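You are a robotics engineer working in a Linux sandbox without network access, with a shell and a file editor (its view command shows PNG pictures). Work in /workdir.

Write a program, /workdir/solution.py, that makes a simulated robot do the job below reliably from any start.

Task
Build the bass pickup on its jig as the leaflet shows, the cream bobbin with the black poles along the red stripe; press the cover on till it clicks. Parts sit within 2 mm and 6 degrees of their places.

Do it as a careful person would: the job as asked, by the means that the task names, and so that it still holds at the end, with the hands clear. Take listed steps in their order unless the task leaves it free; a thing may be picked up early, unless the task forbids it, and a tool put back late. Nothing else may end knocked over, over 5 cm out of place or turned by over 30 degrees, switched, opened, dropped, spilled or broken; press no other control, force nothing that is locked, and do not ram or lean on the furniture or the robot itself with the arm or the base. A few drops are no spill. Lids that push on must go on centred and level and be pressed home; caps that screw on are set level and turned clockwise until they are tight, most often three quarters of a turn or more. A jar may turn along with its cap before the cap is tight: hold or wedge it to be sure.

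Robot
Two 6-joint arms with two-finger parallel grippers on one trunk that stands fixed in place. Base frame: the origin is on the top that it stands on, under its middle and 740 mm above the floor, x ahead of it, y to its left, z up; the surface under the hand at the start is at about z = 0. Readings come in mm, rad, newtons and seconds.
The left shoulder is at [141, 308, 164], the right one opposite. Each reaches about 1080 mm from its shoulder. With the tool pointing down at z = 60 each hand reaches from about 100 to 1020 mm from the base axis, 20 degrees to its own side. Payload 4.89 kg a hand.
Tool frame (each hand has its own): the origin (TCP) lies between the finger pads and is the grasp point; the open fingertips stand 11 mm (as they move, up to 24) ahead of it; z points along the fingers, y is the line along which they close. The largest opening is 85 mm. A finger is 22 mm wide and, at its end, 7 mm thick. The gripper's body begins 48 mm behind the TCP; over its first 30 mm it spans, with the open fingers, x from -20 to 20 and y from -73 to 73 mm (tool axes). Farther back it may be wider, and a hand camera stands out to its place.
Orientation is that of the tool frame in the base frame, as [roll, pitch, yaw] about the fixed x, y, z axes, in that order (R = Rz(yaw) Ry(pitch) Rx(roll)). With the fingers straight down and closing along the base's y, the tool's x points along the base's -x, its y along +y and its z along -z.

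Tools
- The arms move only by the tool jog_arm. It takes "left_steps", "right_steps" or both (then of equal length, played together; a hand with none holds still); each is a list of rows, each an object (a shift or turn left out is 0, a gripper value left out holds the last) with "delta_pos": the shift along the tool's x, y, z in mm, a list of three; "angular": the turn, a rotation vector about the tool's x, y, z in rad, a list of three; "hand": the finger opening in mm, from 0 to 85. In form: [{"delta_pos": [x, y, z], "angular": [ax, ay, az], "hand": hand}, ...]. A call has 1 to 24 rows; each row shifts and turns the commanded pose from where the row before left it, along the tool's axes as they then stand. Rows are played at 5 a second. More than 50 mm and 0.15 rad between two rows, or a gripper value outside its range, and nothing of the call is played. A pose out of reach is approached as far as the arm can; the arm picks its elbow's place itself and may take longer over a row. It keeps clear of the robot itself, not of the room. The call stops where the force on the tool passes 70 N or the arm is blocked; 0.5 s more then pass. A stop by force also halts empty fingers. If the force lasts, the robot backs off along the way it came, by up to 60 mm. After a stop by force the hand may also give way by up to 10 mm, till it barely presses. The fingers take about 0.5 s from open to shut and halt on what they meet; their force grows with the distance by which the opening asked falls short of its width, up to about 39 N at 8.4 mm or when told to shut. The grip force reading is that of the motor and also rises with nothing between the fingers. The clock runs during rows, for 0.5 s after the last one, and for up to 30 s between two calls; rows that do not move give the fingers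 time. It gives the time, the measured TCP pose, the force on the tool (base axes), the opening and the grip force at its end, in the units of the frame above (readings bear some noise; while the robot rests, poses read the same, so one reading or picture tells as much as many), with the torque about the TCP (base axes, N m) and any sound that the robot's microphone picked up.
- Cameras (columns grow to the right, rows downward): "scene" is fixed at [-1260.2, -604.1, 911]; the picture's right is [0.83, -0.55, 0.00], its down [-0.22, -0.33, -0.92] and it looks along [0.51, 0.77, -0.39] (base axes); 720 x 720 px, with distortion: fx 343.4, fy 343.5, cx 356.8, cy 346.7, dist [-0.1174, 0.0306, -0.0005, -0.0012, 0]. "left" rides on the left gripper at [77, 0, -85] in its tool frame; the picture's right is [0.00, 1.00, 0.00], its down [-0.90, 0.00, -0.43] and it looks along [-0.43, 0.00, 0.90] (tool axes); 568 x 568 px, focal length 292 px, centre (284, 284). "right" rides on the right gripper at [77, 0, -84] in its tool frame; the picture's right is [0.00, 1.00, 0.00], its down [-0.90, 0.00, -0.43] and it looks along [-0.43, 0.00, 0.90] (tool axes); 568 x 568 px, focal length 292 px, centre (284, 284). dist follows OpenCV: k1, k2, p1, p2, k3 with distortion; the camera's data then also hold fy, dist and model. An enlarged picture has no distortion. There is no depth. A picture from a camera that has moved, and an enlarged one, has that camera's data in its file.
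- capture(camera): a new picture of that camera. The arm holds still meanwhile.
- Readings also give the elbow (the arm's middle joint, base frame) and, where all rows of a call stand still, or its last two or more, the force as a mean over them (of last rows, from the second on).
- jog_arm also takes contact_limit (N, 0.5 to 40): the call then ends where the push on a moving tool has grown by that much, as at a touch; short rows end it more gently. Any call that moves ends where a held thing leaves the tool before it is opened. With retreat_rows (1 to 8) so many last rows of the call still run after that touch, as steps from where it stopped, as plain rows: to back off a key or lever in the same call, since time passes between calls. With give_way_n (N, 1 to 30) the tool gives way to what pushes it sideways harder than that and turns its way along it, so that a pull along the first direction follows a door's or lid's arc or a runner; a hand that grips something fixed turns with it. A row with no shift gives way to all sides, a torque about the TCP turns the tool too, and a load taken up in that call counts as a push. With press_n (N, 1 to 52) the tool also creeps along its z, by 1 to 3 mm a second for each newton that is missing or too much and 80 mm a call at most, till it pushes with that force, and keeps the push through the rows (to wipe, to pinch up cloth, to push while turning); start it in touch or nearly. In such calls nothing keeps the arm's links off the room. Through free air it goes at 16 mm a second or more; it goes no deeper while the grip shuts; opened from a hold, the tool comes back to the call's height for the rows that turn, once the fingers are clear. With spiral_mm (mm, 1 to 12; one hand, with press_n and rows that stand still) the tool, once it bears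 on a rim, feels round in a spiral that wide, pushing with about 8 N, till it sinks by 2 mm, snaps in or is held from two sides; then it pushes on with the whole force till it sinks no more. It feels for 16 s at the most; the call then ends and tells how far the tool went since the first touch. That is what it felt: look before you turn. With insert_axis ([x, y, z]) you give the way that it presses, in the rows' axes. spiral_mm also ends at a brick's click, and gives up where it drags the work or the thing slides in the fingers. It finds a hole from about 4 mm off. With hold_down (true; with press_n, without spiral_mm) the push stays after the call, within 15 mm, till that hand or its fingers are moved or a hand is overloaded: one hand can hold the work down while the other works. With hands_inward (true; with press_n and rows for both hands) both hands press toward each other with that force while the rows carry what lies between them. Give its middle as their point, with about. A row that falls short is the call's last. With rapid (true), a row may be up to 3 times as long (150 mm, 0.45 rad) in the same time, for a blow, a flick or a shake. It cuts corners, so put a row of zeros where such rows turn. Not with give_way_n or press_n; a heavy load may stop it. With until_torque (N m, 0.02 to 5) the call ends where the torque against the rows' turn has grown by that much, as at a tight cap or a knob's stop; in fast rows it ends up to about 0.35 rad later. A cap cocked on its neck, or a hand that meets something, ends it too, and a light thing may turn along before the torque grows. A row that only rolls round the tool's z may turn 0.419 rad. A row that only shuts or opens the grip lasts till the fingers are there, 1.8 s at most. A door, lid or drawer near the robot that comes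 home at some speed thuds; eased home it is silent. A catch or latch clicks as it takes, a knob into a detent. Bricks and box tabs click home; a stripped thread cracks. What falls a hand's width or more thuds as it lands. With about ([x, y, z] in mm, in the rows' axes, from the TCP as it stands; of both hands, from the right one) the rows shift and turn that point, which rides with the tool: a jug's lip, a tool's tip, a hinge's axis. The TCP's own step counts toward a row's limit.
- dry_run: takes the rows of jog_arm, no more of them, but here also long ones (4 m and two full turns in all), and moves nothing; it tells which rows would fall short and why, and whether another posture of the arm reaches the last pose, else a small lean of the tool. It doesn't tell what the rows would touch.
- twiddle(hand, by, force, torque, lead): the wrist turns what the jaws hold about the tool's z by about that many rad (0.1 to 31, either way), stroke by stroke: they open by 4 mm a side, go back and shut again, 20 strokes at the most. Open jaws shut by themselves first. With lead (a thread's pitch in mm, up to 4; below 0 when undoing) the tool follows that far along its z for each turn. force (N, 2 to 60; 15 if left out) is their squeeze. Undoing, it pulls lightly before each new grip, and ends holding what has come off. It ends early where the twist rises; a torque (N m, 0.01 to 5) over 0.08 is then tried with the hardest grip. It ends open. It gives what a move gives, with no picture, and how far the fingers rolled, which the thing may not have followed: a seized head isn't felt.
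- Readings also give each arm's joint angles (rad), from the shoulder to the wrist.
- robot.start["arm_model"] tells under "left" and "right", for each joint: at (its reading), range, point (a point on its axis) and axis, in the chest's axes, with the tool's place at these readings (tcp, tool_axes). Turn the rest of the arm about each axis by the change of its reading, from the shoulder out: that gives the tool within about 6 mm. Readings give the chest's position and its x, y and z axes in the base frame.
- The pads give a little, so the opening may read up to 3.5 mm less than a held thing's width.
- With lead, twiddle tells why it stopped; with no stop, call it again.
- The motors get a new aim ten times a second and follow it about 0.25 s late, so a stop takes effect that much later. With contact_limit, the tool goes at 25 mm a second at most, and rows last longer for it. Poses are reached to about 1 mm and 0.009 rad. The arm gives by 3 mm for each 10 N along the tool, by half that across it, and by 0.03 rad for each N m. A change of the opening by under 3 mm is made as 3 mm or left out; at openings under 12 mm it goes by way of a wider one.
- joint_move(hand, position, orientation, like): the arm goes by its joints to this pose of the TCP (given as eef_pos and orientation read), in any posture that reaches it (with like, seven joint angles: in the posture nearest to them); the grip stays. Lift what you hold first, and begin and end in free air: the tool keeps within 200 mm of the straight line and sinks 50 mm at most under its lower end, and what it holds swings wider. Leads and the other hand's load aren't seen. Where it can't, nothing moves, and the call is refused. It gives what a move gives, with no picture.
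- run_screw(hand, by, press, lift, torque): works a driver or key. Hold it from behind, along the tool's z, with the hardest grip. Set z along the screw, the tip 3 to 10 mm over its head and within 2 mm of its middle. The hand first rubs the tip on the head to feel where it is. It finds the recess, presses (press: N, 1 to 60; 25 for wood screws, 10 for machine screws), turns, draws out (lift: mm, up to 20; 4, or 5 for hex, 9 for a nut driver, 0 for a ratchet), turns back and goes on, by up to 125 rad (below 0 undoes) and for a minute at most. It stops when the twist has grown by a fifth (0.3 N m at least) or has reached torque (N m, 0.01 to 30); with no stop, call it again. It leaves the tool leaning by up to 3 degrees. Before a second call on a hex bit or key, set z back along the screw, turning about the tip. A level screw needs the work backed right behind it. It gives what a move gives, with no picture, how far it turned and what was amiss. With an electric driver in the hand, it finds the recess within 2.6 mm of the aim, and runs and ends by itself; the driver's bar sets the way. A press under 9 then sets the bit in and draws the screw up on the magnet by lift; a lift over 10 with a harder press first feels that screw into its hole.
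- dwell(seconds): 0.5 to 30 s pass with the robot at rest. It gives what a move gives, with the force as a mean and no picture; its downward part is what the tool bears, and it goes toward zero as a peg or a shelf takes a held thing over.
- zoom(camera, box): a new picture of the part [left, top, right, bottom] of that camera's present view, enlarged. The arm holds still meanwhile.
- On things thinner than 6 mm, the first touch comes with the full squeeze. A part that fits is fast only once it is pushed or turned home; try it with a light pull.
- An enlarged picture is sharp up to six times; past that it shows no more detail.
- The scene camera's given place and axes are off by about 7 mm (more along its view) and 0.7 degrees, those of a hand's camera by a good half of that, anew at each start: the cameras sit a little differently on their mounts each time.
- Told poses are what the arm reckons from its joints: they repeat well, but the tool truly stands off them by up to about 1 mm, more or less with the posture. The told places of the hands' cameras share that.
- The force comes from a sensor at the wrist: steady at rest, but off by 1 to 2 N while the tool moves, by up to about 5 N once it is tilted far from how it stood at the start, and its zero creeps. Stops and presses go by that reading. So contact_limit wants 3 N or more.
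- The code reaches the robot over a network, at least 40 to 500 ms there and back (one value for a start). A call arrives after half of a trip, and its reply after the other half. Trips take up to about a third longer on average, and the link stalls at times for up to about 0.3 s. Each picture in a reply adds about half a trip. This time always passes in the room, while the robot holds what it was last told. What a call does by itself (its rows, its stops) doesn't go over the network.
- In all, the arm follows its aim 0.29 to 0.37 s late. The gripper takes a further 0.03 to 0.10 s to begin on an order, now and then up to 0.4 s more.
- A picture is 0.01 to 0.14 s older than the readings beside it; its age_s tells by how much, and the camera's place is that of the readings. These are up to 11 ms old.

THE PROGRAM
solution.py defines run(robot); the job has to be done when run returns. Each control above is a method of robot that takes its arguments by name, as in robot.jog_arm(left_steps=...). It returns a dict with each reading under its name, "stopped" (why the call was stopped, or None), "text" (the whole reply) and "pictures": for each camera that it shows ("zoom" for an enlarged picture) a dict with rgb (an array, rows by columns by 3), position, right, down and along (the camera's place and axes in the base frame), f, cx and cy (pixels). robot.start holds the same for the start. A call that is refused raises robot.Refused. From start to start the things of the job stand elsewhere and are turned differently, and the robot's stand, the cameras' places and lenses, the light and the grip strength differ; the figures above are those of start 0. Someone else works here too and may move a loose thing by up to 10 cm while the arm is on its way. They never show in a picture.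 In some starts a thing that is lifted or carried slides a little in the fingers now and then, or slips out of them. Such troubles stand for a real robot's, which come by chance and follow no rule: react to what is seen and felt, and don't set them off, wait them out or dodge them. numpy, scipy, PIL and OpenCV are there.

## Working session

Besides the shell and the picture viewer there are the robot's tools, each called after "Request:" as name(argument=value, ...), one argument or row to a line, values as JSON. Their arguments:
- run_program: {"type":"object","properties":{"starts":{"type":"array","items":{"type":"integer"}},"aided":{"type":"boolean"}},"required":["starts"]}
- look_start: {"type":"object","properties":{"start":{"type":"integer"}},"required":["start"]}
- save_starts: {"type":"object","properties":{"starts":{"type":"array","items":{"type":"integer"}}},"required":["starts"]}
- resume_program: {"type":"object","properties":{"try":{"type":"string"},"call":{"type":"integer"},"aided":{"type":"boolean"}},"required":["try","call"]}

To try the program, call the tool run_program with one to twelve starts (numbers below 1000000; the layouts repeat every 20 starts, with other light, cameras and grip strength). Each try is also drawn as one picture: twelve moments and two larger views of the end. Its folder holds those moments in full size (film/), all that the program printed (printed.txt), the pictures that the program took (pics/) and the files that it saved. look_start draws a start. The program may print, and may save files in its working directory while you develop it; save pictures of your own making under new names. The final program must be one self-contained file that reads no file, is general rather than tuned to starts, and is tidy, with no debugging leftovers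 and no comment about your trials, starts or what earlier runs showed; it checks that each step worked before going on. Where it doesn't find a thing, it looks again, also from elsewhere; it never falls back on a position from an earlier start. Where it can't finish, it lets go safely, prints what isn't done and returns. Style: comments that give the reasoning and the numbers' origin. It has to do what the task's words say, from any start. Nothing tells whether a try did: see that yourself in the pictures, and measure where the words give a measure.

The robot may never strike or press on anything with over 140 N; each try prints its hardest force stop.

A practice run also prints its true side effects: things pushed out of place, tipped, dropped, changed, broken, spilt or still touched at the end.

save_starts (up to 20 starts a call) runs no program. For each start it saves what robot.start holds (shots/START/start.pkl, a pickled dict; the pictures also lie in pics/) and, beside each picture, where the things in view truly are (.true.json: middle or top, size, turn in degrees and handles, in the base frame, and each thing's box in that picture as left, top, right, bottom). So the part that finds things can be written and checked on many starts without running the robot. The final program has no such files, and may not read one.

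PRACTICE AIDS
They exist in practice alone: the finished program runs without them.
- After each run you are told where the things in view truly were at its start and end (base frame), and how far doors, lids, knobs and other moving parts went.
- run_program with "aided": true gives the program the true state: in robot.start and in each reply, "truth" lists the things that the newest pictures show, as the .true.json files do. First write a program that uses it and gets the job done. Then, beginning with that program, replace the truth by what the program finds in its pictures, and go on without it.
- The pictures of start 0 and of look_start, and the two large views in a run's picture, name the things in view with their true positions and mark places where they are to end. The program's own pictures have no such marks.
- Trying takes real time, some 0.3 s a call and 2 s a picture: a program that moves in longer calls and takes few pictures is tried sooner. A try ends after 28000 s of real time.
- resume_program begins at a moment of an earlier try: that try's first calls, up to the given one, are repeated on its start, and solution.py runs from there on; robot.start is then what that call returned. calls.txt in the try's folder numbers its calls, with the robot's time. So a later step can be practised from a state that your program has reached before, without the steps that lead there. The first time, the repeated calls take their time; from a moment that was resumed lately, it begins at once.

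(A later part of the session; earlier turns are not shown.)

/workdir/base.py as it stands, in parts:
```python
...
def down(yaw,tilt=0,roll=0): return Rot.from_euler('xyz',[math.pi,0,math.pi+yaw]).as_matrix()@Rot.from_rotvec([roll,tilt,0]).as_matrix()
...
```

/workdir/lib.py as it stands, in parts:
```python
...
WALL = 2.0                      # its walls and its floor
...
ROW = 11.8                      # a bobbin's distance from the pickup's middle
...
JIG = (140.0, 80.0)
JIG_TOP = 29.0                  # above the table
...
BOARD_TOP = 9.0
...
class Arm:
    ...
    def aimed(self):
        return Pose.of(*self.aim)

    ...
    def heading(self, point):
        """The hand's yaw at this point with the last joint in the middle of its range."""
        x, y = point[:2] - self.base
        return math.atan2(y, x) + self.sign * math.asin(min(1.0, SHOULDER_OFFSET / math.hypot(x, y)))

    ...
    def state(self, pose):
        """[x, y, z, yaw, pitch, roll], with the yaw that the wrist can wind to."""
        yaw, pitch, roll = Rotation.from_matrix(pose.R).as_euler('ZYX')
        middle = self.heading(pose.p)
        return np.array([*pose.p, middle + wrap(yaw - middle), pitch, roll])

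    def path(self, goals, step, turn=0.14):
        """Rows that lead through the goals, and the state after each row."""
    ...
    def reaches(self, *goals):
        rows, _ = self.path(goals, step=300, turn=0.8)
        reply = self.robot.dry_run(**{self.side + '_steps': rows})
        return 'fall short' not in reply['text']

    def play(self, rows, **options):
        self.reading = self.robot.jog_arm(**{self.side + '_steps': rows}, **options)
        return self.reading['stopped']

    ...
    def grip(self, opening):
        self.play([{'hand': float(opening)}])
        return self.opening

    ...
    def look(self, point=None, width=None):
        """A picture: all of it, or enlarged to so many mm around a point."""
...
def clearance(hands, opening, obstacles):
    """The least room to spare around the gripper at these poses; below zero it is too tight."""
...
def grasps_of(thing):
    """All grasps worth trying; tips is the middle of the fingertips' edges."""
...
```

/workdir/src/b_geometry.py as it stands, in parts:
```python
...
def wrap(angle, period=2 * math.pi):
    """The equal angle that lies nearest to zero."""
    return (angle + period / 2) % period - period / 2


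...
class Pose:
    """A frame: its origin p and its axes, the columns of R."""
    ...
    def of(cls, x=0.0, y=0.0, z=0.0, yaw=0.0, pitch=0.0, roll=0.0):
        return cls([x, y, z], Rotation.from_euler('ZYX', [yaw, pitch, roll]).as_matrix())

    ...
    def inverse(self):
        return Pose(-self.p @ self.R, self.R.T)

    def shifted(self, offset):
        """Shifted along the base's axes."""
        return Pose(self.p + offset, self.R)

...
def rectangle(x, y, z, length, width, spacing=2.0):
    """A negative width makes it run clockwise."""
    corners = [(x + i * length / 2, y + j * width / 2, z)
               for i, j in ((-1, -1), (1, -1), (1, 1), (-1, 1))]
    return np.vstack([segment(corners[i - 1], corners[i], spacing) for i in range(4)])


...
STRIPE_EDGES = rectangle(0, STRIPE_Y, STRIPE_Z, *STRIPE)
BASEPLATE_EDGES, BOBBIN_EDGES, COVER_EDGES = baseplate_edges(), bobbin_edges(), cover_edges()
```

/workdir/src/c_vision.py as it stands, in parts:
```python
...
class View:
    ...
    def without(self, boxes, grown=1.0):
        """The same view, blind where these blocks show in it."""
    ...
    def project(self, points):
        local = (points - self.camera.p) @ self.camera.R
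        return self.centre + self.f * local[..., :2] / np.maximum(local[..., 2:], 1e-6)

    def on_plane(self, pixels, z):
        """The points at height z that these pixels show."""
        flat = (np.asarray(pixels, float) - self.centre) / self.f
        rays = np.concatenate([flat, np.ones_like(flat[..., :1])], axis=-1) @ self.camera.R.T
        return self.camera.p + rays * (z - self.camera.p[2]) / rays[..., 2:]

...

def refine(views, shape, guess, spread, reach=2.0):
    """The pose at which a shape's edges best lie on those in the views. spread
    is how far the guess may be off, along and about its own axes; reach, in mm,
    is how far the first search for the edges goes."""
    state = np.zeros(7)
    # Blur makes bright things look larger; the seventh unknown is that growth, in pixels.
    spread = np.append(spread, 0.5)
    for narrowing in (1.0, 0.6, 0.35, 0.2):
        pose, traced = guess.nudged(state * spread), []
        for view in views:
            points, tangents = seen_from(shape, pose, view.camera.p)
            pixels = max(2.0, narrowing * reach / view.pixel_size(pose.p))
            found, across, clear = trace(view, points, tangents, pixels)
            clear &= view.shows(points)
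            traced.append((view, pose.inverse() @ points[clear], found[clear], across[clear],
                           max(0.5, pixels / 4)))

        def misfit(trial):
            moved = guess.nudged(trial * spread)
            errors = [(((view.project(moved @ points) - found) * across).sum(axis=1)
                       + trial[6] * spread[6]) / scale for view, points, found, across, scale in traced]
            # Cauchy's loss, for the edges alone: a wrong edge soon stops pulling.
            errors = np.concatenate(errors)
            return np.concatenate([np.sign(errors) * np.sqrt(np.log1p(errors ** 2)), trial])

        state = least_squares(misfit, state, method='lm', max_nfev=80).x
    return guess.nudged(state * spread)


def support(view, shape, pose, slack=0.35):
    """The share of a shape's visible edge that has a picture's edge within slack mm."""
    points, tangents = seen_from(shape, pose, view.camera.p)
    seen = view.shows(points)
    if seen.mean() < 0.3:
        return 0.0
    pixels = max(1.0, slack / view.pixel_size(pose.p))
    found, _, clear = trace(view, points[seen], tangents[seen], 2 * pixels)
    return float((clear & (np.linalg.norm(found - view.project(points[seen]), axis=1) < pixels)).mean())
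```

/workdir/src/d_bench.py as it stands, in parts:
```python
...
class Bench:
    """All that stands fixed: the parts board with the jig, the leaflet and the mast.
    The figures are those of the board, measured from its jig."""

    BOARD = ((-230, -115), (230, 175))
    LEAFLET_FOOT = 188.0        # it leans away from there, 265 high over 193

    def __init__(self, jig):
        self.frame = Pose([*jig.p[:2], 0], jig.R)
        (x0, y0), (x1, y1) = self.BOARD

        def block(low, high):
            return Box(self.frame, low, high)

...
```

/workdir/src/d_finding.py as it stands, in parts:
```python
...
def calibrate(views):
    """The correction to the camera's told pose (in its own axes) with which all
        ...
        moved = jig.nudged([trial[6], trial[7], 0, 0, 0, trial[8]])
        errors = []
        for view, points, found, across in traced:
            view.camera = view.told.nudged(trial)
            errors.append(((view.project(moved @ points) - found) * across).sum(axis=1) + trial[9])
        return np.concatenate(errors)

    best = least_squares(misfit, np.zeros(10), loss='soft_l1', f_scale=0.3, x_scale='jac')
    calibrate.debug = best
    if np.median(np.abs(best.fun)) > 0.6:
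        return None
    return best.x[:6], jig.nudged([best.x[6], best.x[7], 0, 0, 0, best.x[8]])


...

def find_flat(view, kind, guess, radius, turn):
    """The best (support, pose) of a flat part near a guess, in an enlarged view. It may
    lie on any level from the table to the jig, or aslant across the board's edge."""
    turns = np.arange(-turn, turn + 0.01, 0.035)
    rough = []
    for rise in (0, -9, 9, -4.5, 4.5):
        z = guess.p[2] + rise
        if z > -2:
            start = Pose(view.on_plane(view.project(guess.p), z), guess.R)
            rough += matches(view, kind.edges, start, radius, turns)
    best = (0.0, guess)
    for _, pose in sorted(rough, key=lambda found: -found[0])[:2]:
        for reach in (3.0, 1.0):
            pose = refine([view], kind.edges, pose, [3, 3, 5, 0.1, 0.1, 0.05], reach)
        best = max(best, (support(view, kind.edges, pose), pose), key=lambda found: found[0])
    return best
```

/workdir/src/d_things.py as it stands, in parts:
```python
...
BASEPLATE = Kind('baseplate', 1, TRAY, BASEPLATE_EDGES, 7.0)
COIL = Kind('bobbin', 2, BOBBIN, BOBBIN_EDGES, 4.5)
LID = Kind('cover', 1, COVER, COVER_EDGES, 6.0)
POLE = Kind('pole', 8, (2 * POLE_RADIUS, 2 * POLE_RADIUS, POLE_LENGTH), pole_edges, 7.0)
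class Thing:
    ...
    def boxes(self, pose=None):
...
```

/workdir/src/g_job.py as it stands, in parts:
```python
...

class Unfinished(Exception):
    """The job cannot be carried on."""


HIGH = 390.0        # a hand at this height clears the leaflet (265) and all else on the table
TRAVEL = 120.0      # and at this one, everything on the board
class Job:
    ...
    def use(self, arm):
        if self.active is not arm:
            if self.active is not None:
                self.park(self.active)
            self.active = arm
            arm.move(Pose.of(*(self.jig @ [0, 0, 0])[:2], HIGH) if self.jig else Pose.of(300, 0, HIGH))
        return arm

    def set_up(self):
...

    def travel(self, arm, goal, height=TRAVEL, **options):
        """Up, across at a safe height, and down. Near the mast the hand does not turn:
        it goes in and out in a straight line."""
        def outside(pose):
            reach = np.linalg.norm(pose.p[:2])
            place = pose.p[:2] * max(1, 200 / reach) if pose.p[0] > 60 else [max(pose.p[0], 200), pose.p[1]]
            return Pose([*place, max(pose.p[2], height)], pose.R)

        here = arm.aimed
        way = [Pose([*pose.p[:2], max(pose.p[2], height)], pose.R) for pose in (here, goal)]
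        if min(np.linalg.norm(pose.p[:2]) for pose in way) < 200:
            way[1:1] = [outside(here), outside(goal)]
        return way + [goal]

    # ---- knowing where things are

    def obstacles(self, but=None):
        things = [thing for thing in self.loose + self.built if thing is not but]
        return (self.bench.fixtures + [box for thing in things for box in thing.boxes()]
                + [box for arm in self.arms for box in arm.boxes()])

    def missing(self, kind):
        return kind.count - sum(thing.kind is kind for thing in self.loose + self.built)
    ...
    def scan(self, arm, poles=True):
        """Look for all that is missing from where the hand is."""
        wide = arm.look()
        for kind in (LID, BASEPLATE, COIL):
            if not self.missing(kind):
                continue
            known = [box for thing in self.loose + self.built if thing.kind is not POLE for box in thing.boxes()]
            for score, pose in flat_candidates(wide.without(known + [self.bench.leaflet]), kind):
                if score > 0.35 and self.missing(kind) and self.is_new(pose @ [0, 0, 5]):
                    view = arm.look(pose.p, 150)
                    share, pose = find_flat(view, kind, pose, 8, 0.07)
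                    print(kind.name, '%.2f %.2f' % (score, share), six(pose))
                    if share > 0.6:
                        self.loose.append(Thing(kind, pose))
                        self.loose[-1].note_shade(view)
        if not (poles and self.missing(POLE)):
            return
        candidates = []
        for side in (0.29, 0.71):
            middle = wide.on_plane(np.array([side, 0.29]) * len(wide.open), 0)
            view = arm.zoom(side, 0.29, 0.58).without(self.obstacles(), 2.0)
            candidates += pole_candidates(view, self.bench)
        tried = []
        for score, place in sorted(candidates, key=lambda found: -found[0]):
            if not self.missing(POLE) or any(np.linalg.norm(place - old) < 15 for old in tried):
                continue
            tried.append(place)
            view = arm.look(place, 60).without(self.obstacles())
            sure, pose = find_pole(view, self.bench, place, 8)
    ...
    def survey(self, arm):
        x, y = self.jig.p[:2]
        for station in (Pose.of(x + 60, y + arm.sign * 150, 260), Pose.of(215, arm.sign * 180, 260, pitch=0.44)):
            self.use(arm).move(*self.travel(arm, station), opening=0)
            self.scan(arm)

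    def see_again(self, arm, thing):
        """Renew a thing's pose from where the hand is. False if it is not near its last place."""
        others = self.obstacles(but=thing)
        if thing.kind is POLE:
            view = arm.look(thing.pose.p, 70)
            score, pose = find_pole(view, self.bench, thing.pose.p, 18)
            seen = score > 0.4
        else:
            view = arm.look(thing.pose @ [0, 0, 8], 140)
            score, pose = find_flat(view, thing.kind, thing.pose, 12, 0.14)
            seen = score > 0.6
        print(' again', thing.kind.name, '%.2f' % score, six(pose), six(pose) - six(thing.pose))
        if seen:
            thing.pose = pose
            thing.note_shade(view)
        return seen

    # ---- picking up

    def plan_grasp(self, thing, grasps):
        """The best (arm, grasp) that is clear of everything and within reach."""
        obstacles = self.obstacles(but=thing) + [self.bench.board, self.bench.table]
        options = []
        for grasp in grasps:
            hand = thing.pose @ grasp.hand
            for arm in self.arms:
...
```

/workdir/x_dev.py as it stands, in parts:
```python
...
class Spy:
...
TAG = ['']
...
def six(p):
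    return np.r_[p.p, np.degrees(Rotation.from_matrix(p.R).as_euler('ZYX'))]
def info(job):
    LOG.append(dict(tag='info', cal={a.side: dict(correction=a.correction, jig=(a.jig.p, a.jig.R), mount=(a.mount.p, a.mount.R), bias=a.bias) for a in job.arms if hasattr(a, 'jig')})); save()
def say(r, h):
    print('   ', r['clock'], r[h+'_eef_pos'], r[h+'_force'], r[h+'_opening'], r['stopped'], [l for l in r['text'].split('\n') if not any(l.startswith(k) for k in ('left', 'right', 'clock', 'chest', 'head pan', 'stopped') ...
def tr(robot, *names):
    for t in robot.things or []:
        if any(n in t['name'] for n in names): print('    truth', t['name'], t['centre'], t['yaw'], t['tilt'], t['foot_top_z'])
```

View /workdir/m1.png

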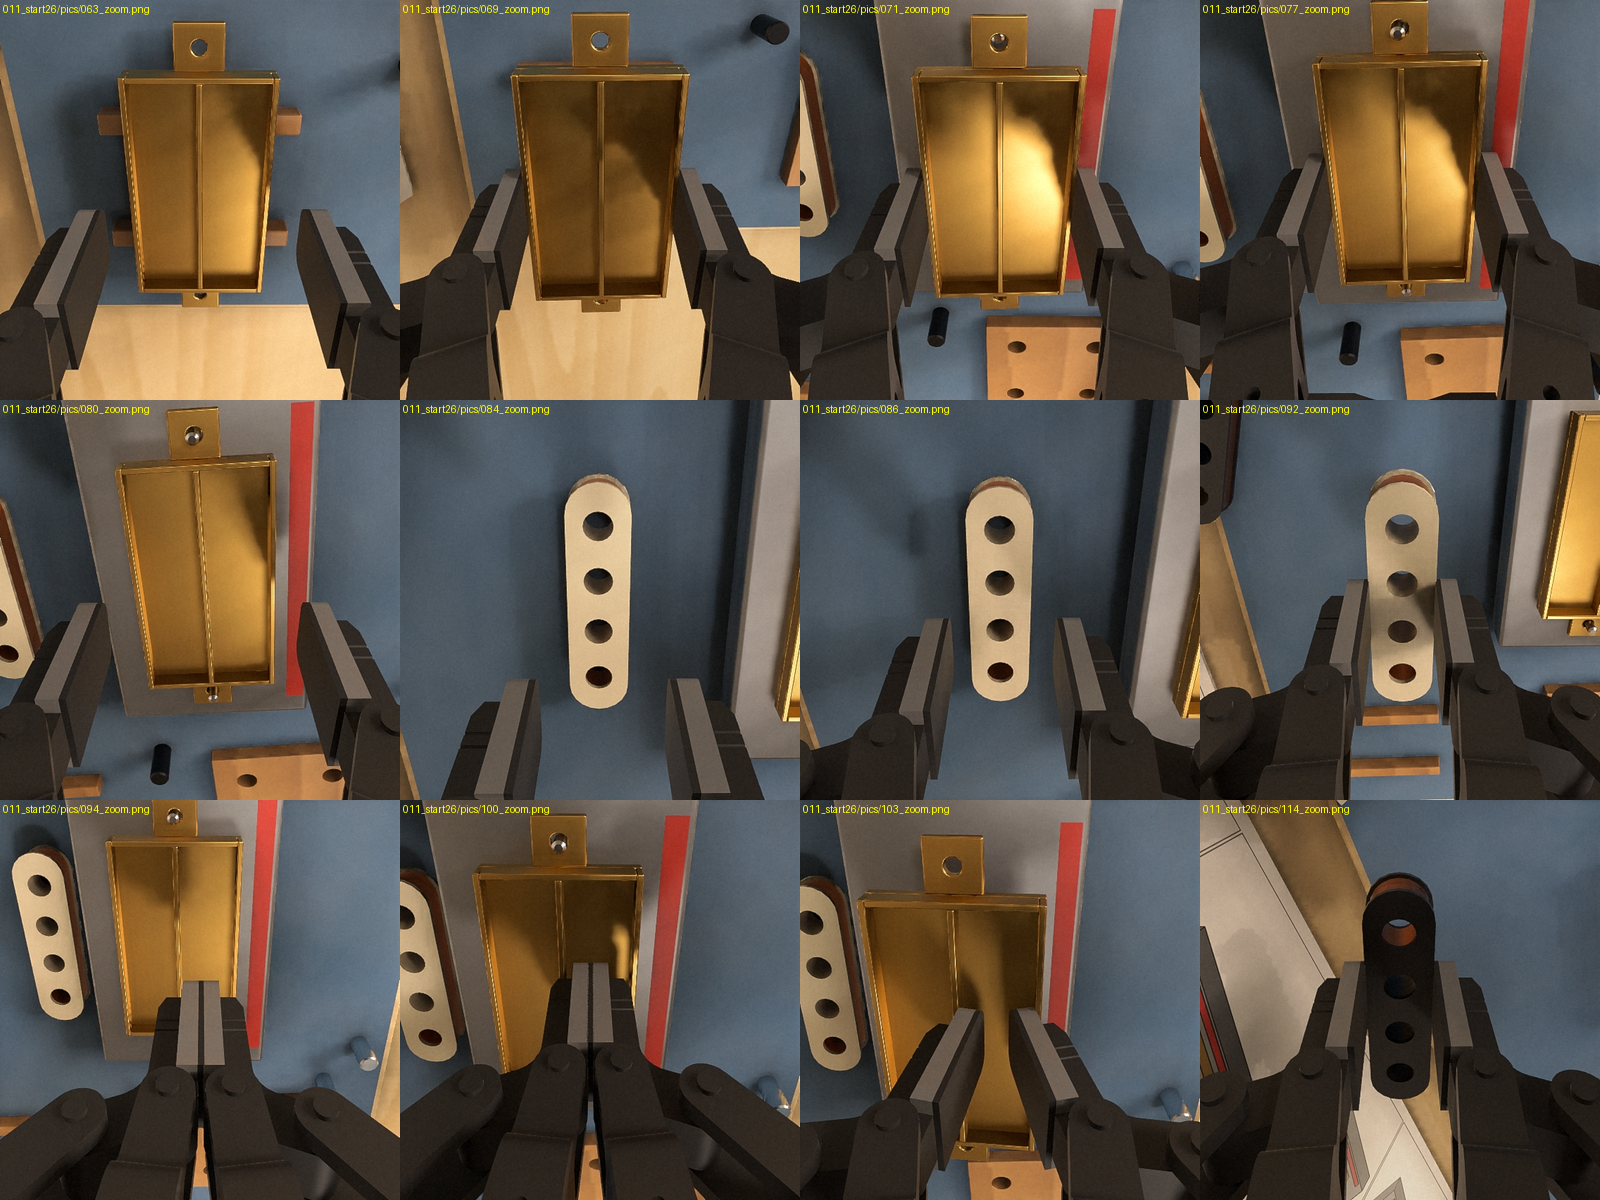

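```bash
cd /workdir
python3 - <<'E'
import re
p='src/g_job.py'; s=open(p).read()
a=s.index("    def travel(self"); b=s.index("    # ---- knowing where things are")
s=s[:a]+'''    def route(self, arm, goal, opening, height=TRAVEL, but=None):
        """Goals that lead up, across at this height and down, clear of everything, or None.
        The hand turns at the first of four places that has room for it."""
        up, over = (Pose([*pose.p[:2], max(pose.p[2], height)], pose.R) for pose in (arm.aimed, goal))
        hub = np.array([max(self.jig.p[0], 280), self.jig.p[1], max(up.p[2], over.p[2])])
        obstacles = self.obstacles(but)
        for way in ([], [Pose(up.p, over.R)], [Pose(over.p, up.R)], [Pose(hub, up.R), Pose(hub, over.R)]):
            goals = [up, *way, over, goal]
            hands = [Pose.of(*state) for state in arm.path(goals, step=25, turn=0.25)[1]]
            if clearance(hands, opening, obstacles) > -1 and arm.reaches(*goals):
                return goals
        return None

'''+s[b:]
s=s.replace("self.use(arm).move(*self.travel(arm, station), opening=0)","self.use(arm).move(*self.route(arm, station, 0), opening=0)")
a=s.index("    # ---- picking up")
s=s[:a]+'''    def see_jig(self, view):
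        """Follow the jig, which is loose, and with it all that is built. False if it is not near its last place."""
        view = view.without([box for thing in self.built for box in thing.boxes()])
        pose = refine([view], JIG_EDGES, self.jig, LEVEL, reach=3.0)
        if support(view, STRIPE_EDGES, pose, least=0.1) < 0.6:
            return False
        for thing in self.built:
            thing.pose = pose @ self.jig.inverse() @ thing.pose
        self.jig = pose
        return True

    def see_built(self, view, thing):
        """Renew the pose of a part of the pickup. Gives the share of its edges that show there."""
        later = self.built[self.built.index(thing) + 1:]
        view = view.without([box for other in later for box in other.boxes()], 0.5)
        thing.pose = refine([view], thing.kind.edges, thing.pose, LEVEL * 0.3, reach=1.0)
        return support(view, thing.kind.edges, thing.pose, least=0.1)

    # ---- picking up

    def plan_grasp(self, thing, grasps):
        """The best (arm, grasp, way there) that is clear of everything and within reach."""
        obstacles = self.obstacles(but=thing) + [self.bench.board, self.bench.table]
        options = []
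        for grasp in grasps:
            hand = thing.pose @ grasp.hand
            for arm in self.arms:
                wound = abs(wrap(hand.yaw - arm.heading(hand.p)))
                across = max(0, -arm.sign * hand.p[1] - 150) / 25
                if wound < 2.8:
                    options.append((grasp.cost + 0.3 * wound + across + 4 * (arm is not self.active), arm, grasp))
        spares = {}
        for cost, arm, grasp in sorted(options, key=lambda option: option[0]):
            hand = thing.pose @ grasp.hand
            if grasp not in spares:
                spares[grasp] = min(clearance([hand, hand @ Pose.of(z=25), hand @ Pose.of(z=60)], grasp.opening, obstacles),
                                    clearance([hand], grasp.width, obstacles))
            if spares[grasp] > 0 and arm.reaches(hand @ Pose.of(z=60), hand):
                return arm, grasp
        return None

    def pick(self, thing):
        arm, grasp = self.plan_grasp(thing, grasps_of(thing))
        self.use(arm)
        print('grasp', arm.side, six(thing.pose @ grasp.hand), grasp.cost)  #dev
        arm.move(*self.route(arm, thing.pose @ grasp.hand @ Pose.of(z=60), grasp.opening), opening=grasp.opening)
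        self.see_again(arm, thing)
        arm.move(thing.pose @ grasp.hand @ Pose.of(z=22))
        self.see_again(arm, thing)
        hand = thing.pose @ grasp.hand
        arm.move(hand @ Pose.of(z=12))
        arm.move(hand, step=4, contact_limit=6)
        arm.grip(0)
        hold = Hold(arm, thing)
        self.loose.remove(thing)
        hold.move(hand @ Pose.of(z=45), step=20)
        return hold
'''
s=s.replace("score, pose = find_flat(view, thing.kind, thing.pose, 12, 0.14)","score, pose = find_flat(view, self.bench, thing.kind, thing.pose, 12, 0.14)").replace("find_flat(view, kind, pose, 8, 0.07)","find_flat(view, self.bench, kind, pose, 8, 0.07)")
s=s.replace("        others = self.obstacles(but=thing)\n","").replace("            middle = wide.on_plane(np.array([side, 0.29]) * len(wide.open), 0)\n","")
s=s.replace('''class Unfinished(Exception):
    """The job cannot be carried on."""


''','')
open(p,'w').write(s)

p='src/d_finding.py'; s=open(p).read()
s=s.replace("def find_flat(view, kind,","def find_flat(view, bench, kind,")
s=s.replace('''        best = max(best, (support(view, kind.edges, pose), pose), key=lambda found: found[0])
    return best''','''        best = max(best, (support(view, kind.edges, pose), pose), key=lambda found: found[0])
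    # One picture tells height and tilt only roughly, so flat on a known level is preferred.
    score, pose = best
    level = min(bench.LEVELS, key=lambda z: abs(z - pose.p[2]))
    top = view.on_plane(view.project(pose @ [0, 0, kind.size[2]]), level + kind.size[2])
    flat = refine([view], kind.edges, Pose.of(*top[:2], level, pose.yaw), LEVEL, reach=1.5)
    flat_score = support(view, kind.edges, flat)
    return (flat_score, flat) if flat_score > score - 0.12 else best''')
s=s.replace("    calibrate.debug = best\n","")
open(p,'w').write(s)
p='src/d_bench.py'; s=open(p).read()
s=s.replace("    LEAFLET_FOOT =","    LEVELS = (0.0, BOARD_TOP, 17.0, JIG_TOP)    # table, board, holders and rests, jig\n    LEAFLET_FOOT =")
open(p,'w').write(s)
p='src/c_vision.py'; s=open(p).read()
s=s.replace("def support(view, shape, pose, slack=0.35):","def support(view, shape, pose, slack=0.35, least=0.3):").replace("seen.mean() < 0.3","seen.mean() < least")
s=s.replace("def refine(views,","LEVEL = np.array([3, 3, 0.05, 0.001, 0.001, 0.05])      # the spread of what can only slide and turn\n\n\ndef refine(views,")
open(p,'w').write(s)
p='src/b_geometry.py'; s=open(p).read()
s=s.replace("BASEPLATE_EDGES, BOBBIN_EDGES","JIG_EDGES = np.vstack([STRIPE_EDGES, rectangle(0, 0, 0, *JIG, 8)])\nBASEPLATE_EDGES, BOBBIN_EDGES")
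open(p,'w').write(s)
p='src/d_things.py'; s=open(p).read()
s=s.replace("COVER_EDGES, 6.0","COVER_EDGES, 7.0")
open(p,'w').write(s)
E
cat > src/f_hold.py <<'E'


class Unfinished(Exception):
    """The job cannot be carried on."""


class Setback(Exception):
    """Something is not as expected, and the step has to be begun again."""


class Hold:
    """A thing in the fingers."""

    def __init__(self, arm, thing):
        self.arm, self.thing = arm, thing
        self.width = arm.opening
        self.inside = arm.pose.inverse() @ thing.pose   # its pose in the hand's frame

    @property
    def pose(self):
        return self.arm.pose @ self.inside

    def hand_for(self, pose):
        return pose @ self.inside.inverse()

    def move(self, *goals, **options):
        arrived = self.arm.move(*goals, **options)
        if abs(self.arm.opening - self.width) > 3:
            raise Setback('the %s slipped out' % self.thing.kind.name)
        return arrived

    def see(self, view):
        """Renew the thing's pose in the hand."""
        edges = self.thing.kind.edges
        spread = [2, 2, 0.2, 0.005, 0.005, 0.005] if self.thing.kind is POLE else [2, 1, 0.5, 0.005, 0.02, 0.01]
        pose = refine([view], edges, view.hand @ self.inside, spread, reach=1.5)
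        self.inside = view.hand.inverse() @ pose
        return support(view, edges, pose)
E
cat > x_e2.py <<'E'
def run(robot):
    robot = Spy(robot)
    job = Job(robot); job.set_up()
    rng = np.random.default_rng(1)
    try:
        arm = job.arms[0]; job.calibrate(arm)
        arm.move(Pose.of(job.jig.p[0] + 60, job.jig.p[1], HIGH), opening=0); job.scan(arm, poles=False)
        job.survey(arm)
        print([(t.kind.name, t.light) for t in job.loose])
        def place(thing, host, offset, entry, release, trials, span):
            TAG[0] = 'pick'
            hold = job.pick(thing); arm = hold.arm; kind = thing.kind
            def seat(): return (host.pose if host else job.jig) @ offset
            s = seat()
            if kind is POLE: offset = offset @ Pose.of(yaw=hold.pose.yaw - s.yaw + wrap(s.yaw - arm.pose.yaw, math.pi))
            else: offset = min((offset, offset @ Pose.of(yaw=math.pi)), key=lambda o: abs(wrap(hold.hand_for((host.pose if host else job.jig) @ o).yaw - arm.heading(s.p))))
            h = arm.pose.p[2] + 58 - (hold.pose.p[2] - (8.5 if kind is POLE else 0))
            hold.move(*job.route(arm, hold.hand_for(seat().shifted([0, 0, entry + 3])), hold.width, h))
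            for i in range(trials + 12):
                TAG[0] = 'held ' + kind.name
                v = arm.look(job.jig @ [0, 0, 10], 160)
                if kind is POLE:
                    ok = job.see_jig(v.without(thing.boxes(hold.pose)))
                    v = arm.look(hold.pose @ [0, 0, -8], 60)
                sh = hold.see(v)
                w = v.without(thing.boxes(v.hand @ hold.inside))
                if kind is not POLE: ok = job.see_jig(w)
                sb = job.see_built(w, host) if host else 0
                d = v.hand.p - arm.pose.p
                err = np.append(rng.uniform(-span, span, 2), 0) * (i < trials) if i < trials + 2 else np.append(rng.uniform(-.5, .5, 2), 0)
                target = seat().shifted(err)
                hold.move(hold.hand_for(target.shifted([0, 0, entry + 1.5])))
                pre = six(seat().inverse() @ hold.pose)
                done = hold.move(hold.hand_for(target.shifted([0, 0, release])), step=1.0, contact_limit=5)
                post = six(seat().inverse() @ hold.pose); f = arm.force
                if not done:
                    hold.move(arm.aimed.shifted([0, 0, -2]), step=1.0)
                post2 = six(seat().inverse() @ hold.pose)
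                print('T', kind.name, i, 'sup %.2f %.2f' % (sh, sb), ok, 'in', six(hold.inside)[[0, 1, 2, 4]], 'aim', err[:2] @ seat().R[:2, :2], 'pre', pre[:4], 'post', post[:3], f, done, 'then', post2[:3], arm.force, 'jig', six(job.jig)[[0, 1, 3]])
                if i >= trials and (done or post2[2] < entry - 1.2): break
                hold.move(hold.hand_for(target.shifted([0, 0, entry + 3])), step=2)
            hold.move(hold.hand_for(target.shifted([0, 0, release])), step=1.0, contact_limit=5)
            if kind is LID:
                for n in (10, 20, 30):
                    arm.play([{}] * 3, press_n=n); say(arm.reading, arm.side); arm.aim = arm.state(arm.pose); print(six(seat().inverse() @ hold.pose))
            arm.grip(kind.size[1] + 8); say(arm.reading, arm.side); arm.move(arm.aimed.shifted([0, 0, 30]))
            TAG[0] = 'set ' + kind.name
            thing.pose = seat(); job.built.append(thing)
            v = arm.look(job.jig @ [0, 0, 10], 160); job.see_jig(v); tr(robot, kind.name)
            print('set', job.see_built(v, thing), six(job.jig.inverse() @ thing.pose))
        get = lambda k, l=None: [t for t in job.loose if t.kind is k and (l is None or t.light == l) and not t.lying][0]
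        bp = get(BASEPLATE); place(bp, None, Pose.of(), 8, 0.5, 4, 1.5)
        bp.pose = bp.pose @ Pose.of(yaw=0 if abs(wrap(bp.pose.yaw - job.jig.yaw)) < 1 else math.pi)
        cream = get(COIL, True); place(cream, bp, Pose.of(0, -ROW, WALL), 7, 2, 24, 1.0)
        black = get(COIL, False); place(black, bp, Pose.of(0, ROW, WALL), 7, 4.8, 0, 0)
        place(get(POLE), cream, Pose.of(9.5, 0, 8.5), 13, 8, 24, 1.2)
        place(get(POLE), black, Pose.of(-28.5, 0, 8.5), 13, 8, 2, 0)
        place(get(LID), bp, Pose.of(0, 0, 9), 10, 1, 16, 1.3)
    finally:
        info(job)
E
./build.sh x_dev.py x_e2.py
```

```text
(no output)
```

Request:
run_program(
  starts=[6],
  aided=true,
)

```text
start 6: the program ran to its end; ended at 694 s after 605 calls; force stops 0; side effects: none; picture: runs/012_start6/film.png
truly, at the start (base frame, mm): brass baseplate middle [410.0, 125.0, 22.0], turned -90.0 degrees; cream wound bobbin middle [390.0, -30.0, 16.0], turned -93.0 degrees; black pole piece middle [338.0, 80.0, 18.0], turned 40.0 degrees; black wound bobbin middle [467.0, -79.0, 16.0], turned 71.0 degrees; silver pole piece middle [443.0, -295.0, 9.0], turned -53.0 degrees; pickup cover middle [441.0, -177.0, 14.0], turned 24.0 degrees; leaflet middle [610.0, -36.0, 133.0], turned -89.0 degrees; drum tension gauge middle [860.0, 160.0, 112.0], turned -90.0 degrees; drum key middle [829.0, 299.0, 66.0], turned -70.0 degrees; board wiper middle [850.0, -100.0, 75.0], turned -10.0 degrees; blue parts board middle [335.0, -30.0, 9.0], turned -90.0 degrees; pickup jig middle [305.0, -30.0, 23.0], turned -90.0 degrees
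truly, at the end (base frame, mm): brass baseplate middle [306.0, -29.0, 34.0], turned -90.0 degrees; cream wound bobbin middle [294.0, -29.0, 39.0], turned -90.0 degrees; black pole piece middle [294.0, -19.0, 41.0], turned 79.0 degrees; black pole piece middle [338.0, 81.0, 18.0], turned 40.0 degrees; black wound bobbin middle [318.0, -28.0, 39.0], turned 90.0 degrees; silver pole piece middle [318.0, -57.0, 41.0], turned -100.0 degrees; pickup cover middle [305.0, -27.0, 49.0], turned 90.0 degrees; pickup jig middle [306.0, -28.0, 23.0], turned -90.0 degrees; blue parts board middle [335.0, -29.0, 9.0], turned -90.0 degrees; leaflet middle [610.0, -36.0, 133.0], turned -89.0 degrees
0.99 0.84 True in [  0.52  -0.01 -23.15   0.28] aim [0.9  0.69] pre [ 1.02  1.75 11.81  0.1 ] post [1.34 1.63 8.21] [0.4 0.  1.2] False then [0.94 1.49 8.21] [-0.4 -1.5  5.9] jig [304.48 -27.21 -90.21]
T cover 9 sup 0.99 0.90 True in [  0.52  -0.01 -23.18   0.32] aim [1.24 0.27] pre [ 0.74 -0.02 11.47  0.28] post [ 0.96 -0.1   8.28] [-1.  -0.3  0.9] False then [ 1.06 -0.25  8.28] [-1.5 -1.1  5.7] jig [304.43 -26.93 -90.25]
T cover 10 sup 1.00 0.89 True in [  0.57  -0.03 -23.16   0.22] aim [ 0.5  -0.33] pre [ 0.03 -0.46 11.89 -0.37] post [ 0.47 -0.48  8.29] [ 0.  -0.1  0.5] False then [ 0.52 -0.79  8.39] [-0.2 -1.8  6.1] jig [304.31 -26.99 -90.2 ]
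T cover 11 sup 1.00 0.85 True in [  0.54  -0.02 -23.17   0.27] aim [-0.5  -0.06] pre [-1.14 -0.18 11.9   0.28] post [-0.65 -0.54  8.41] [-0.7 -0.4  0.6] False then [-0.99  0.25  6.6 ] [ 0.2 -0.5  0.5] jig [304.53 -27.03 -90.22]
T cover 12 sup 1.00 0.84 True in [  0.55  -0.03 -23.19   0.28] aim [1.15 0.27] pre [ 0.59  1.06 10.99  0.08] post [0.91 1.   8.39] [-0.2 -1.   2.2] False then [0.5  1.06 8.29] [-0.8 -0.1  5.7] jig [304.6  -26.92 -90.22]
T cover 13 sup 0.99 0.89 True in [  0.54  -0.01 -23.17   0.25] aim [1.28 0.76] pre [ 0.62  0.36 11.81 -0.23] post [0.94 0.8  8.41] [-0.2 -0.2  2. ] False then [0.99 0.65 8.31] [-0.9 -1.2  5.9] jig [304.46 -27.07 -90.25]
T cover 14 sup 0.99 0.94 True in [  0.53  -0.01 -23.16   0.26] aim [-0.37 -0.67] pre [-0.32 -0.48 11.22  0.26] post [-0.47 -0.91  2.82] [-0.2  0.2  1.8] False then [-0.22 -0.58  2.62] [ 0.2 -1.1  6. ] jig [304.48 -27.04 -90.22]
T cover 15 sup 0.99 0.87 True in [  0.55  -0.02 -23.19   0.24] aim [-0.31 -0.36] pre [-0.7  -0.01 10.68 -0.27] post [-0.39 -0.01  8.38] [-0.2 -0.4  1.2] False then [-0.31 -0.43  8.18] [ 0.2 -1.   5.6] jig [304.35 -27.29 -90.23]
T cover 16 sup 1.00 0.84 True in [  0.54  -0.02 -23.15   0.2 ] aim [0. 0.] pre [-0.26 -0.15 11.73  0.1 ] post [0.28 0.07 8.43] [-0.7 -0.1  1.1] False then [ 0.23 -0.08  8.33] [-1.6 -1.   6.1] jig [304.27 -26.83 -90.22]
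    687.2 [304.4, -28.1, 67.7] [-2.5, -1.9, 11.1] 49.6 None []
[ 0.33 -0.23  8.33  0.1  -0.02 -0.28]
    688.7 [304.4, -28.1, 67.6] [-1.3, -0.7, 18.4] 49.6 None []
[ 0.33 -0.33  8.23  0.22 -0.02 -0.52]
    690.2 [304.2, -27.9, 65.6] [-2.3, -1.4, 26.3] 49.6 None []
[ 0.5  -0.18  6.23 -0.01  0.1  -0.64]
    692.3 [304.1, -27.9, 66.0] [-0.3, 0.0, 0.7] 58.0 None []
    truth pickup cover [305.0, -27.0, 49.0] 90.0 9 [38.0, 60.0]
set 0.35714285714285715 [   1.67    0.04    9.01 -178.84    0.05    0.  ]
```

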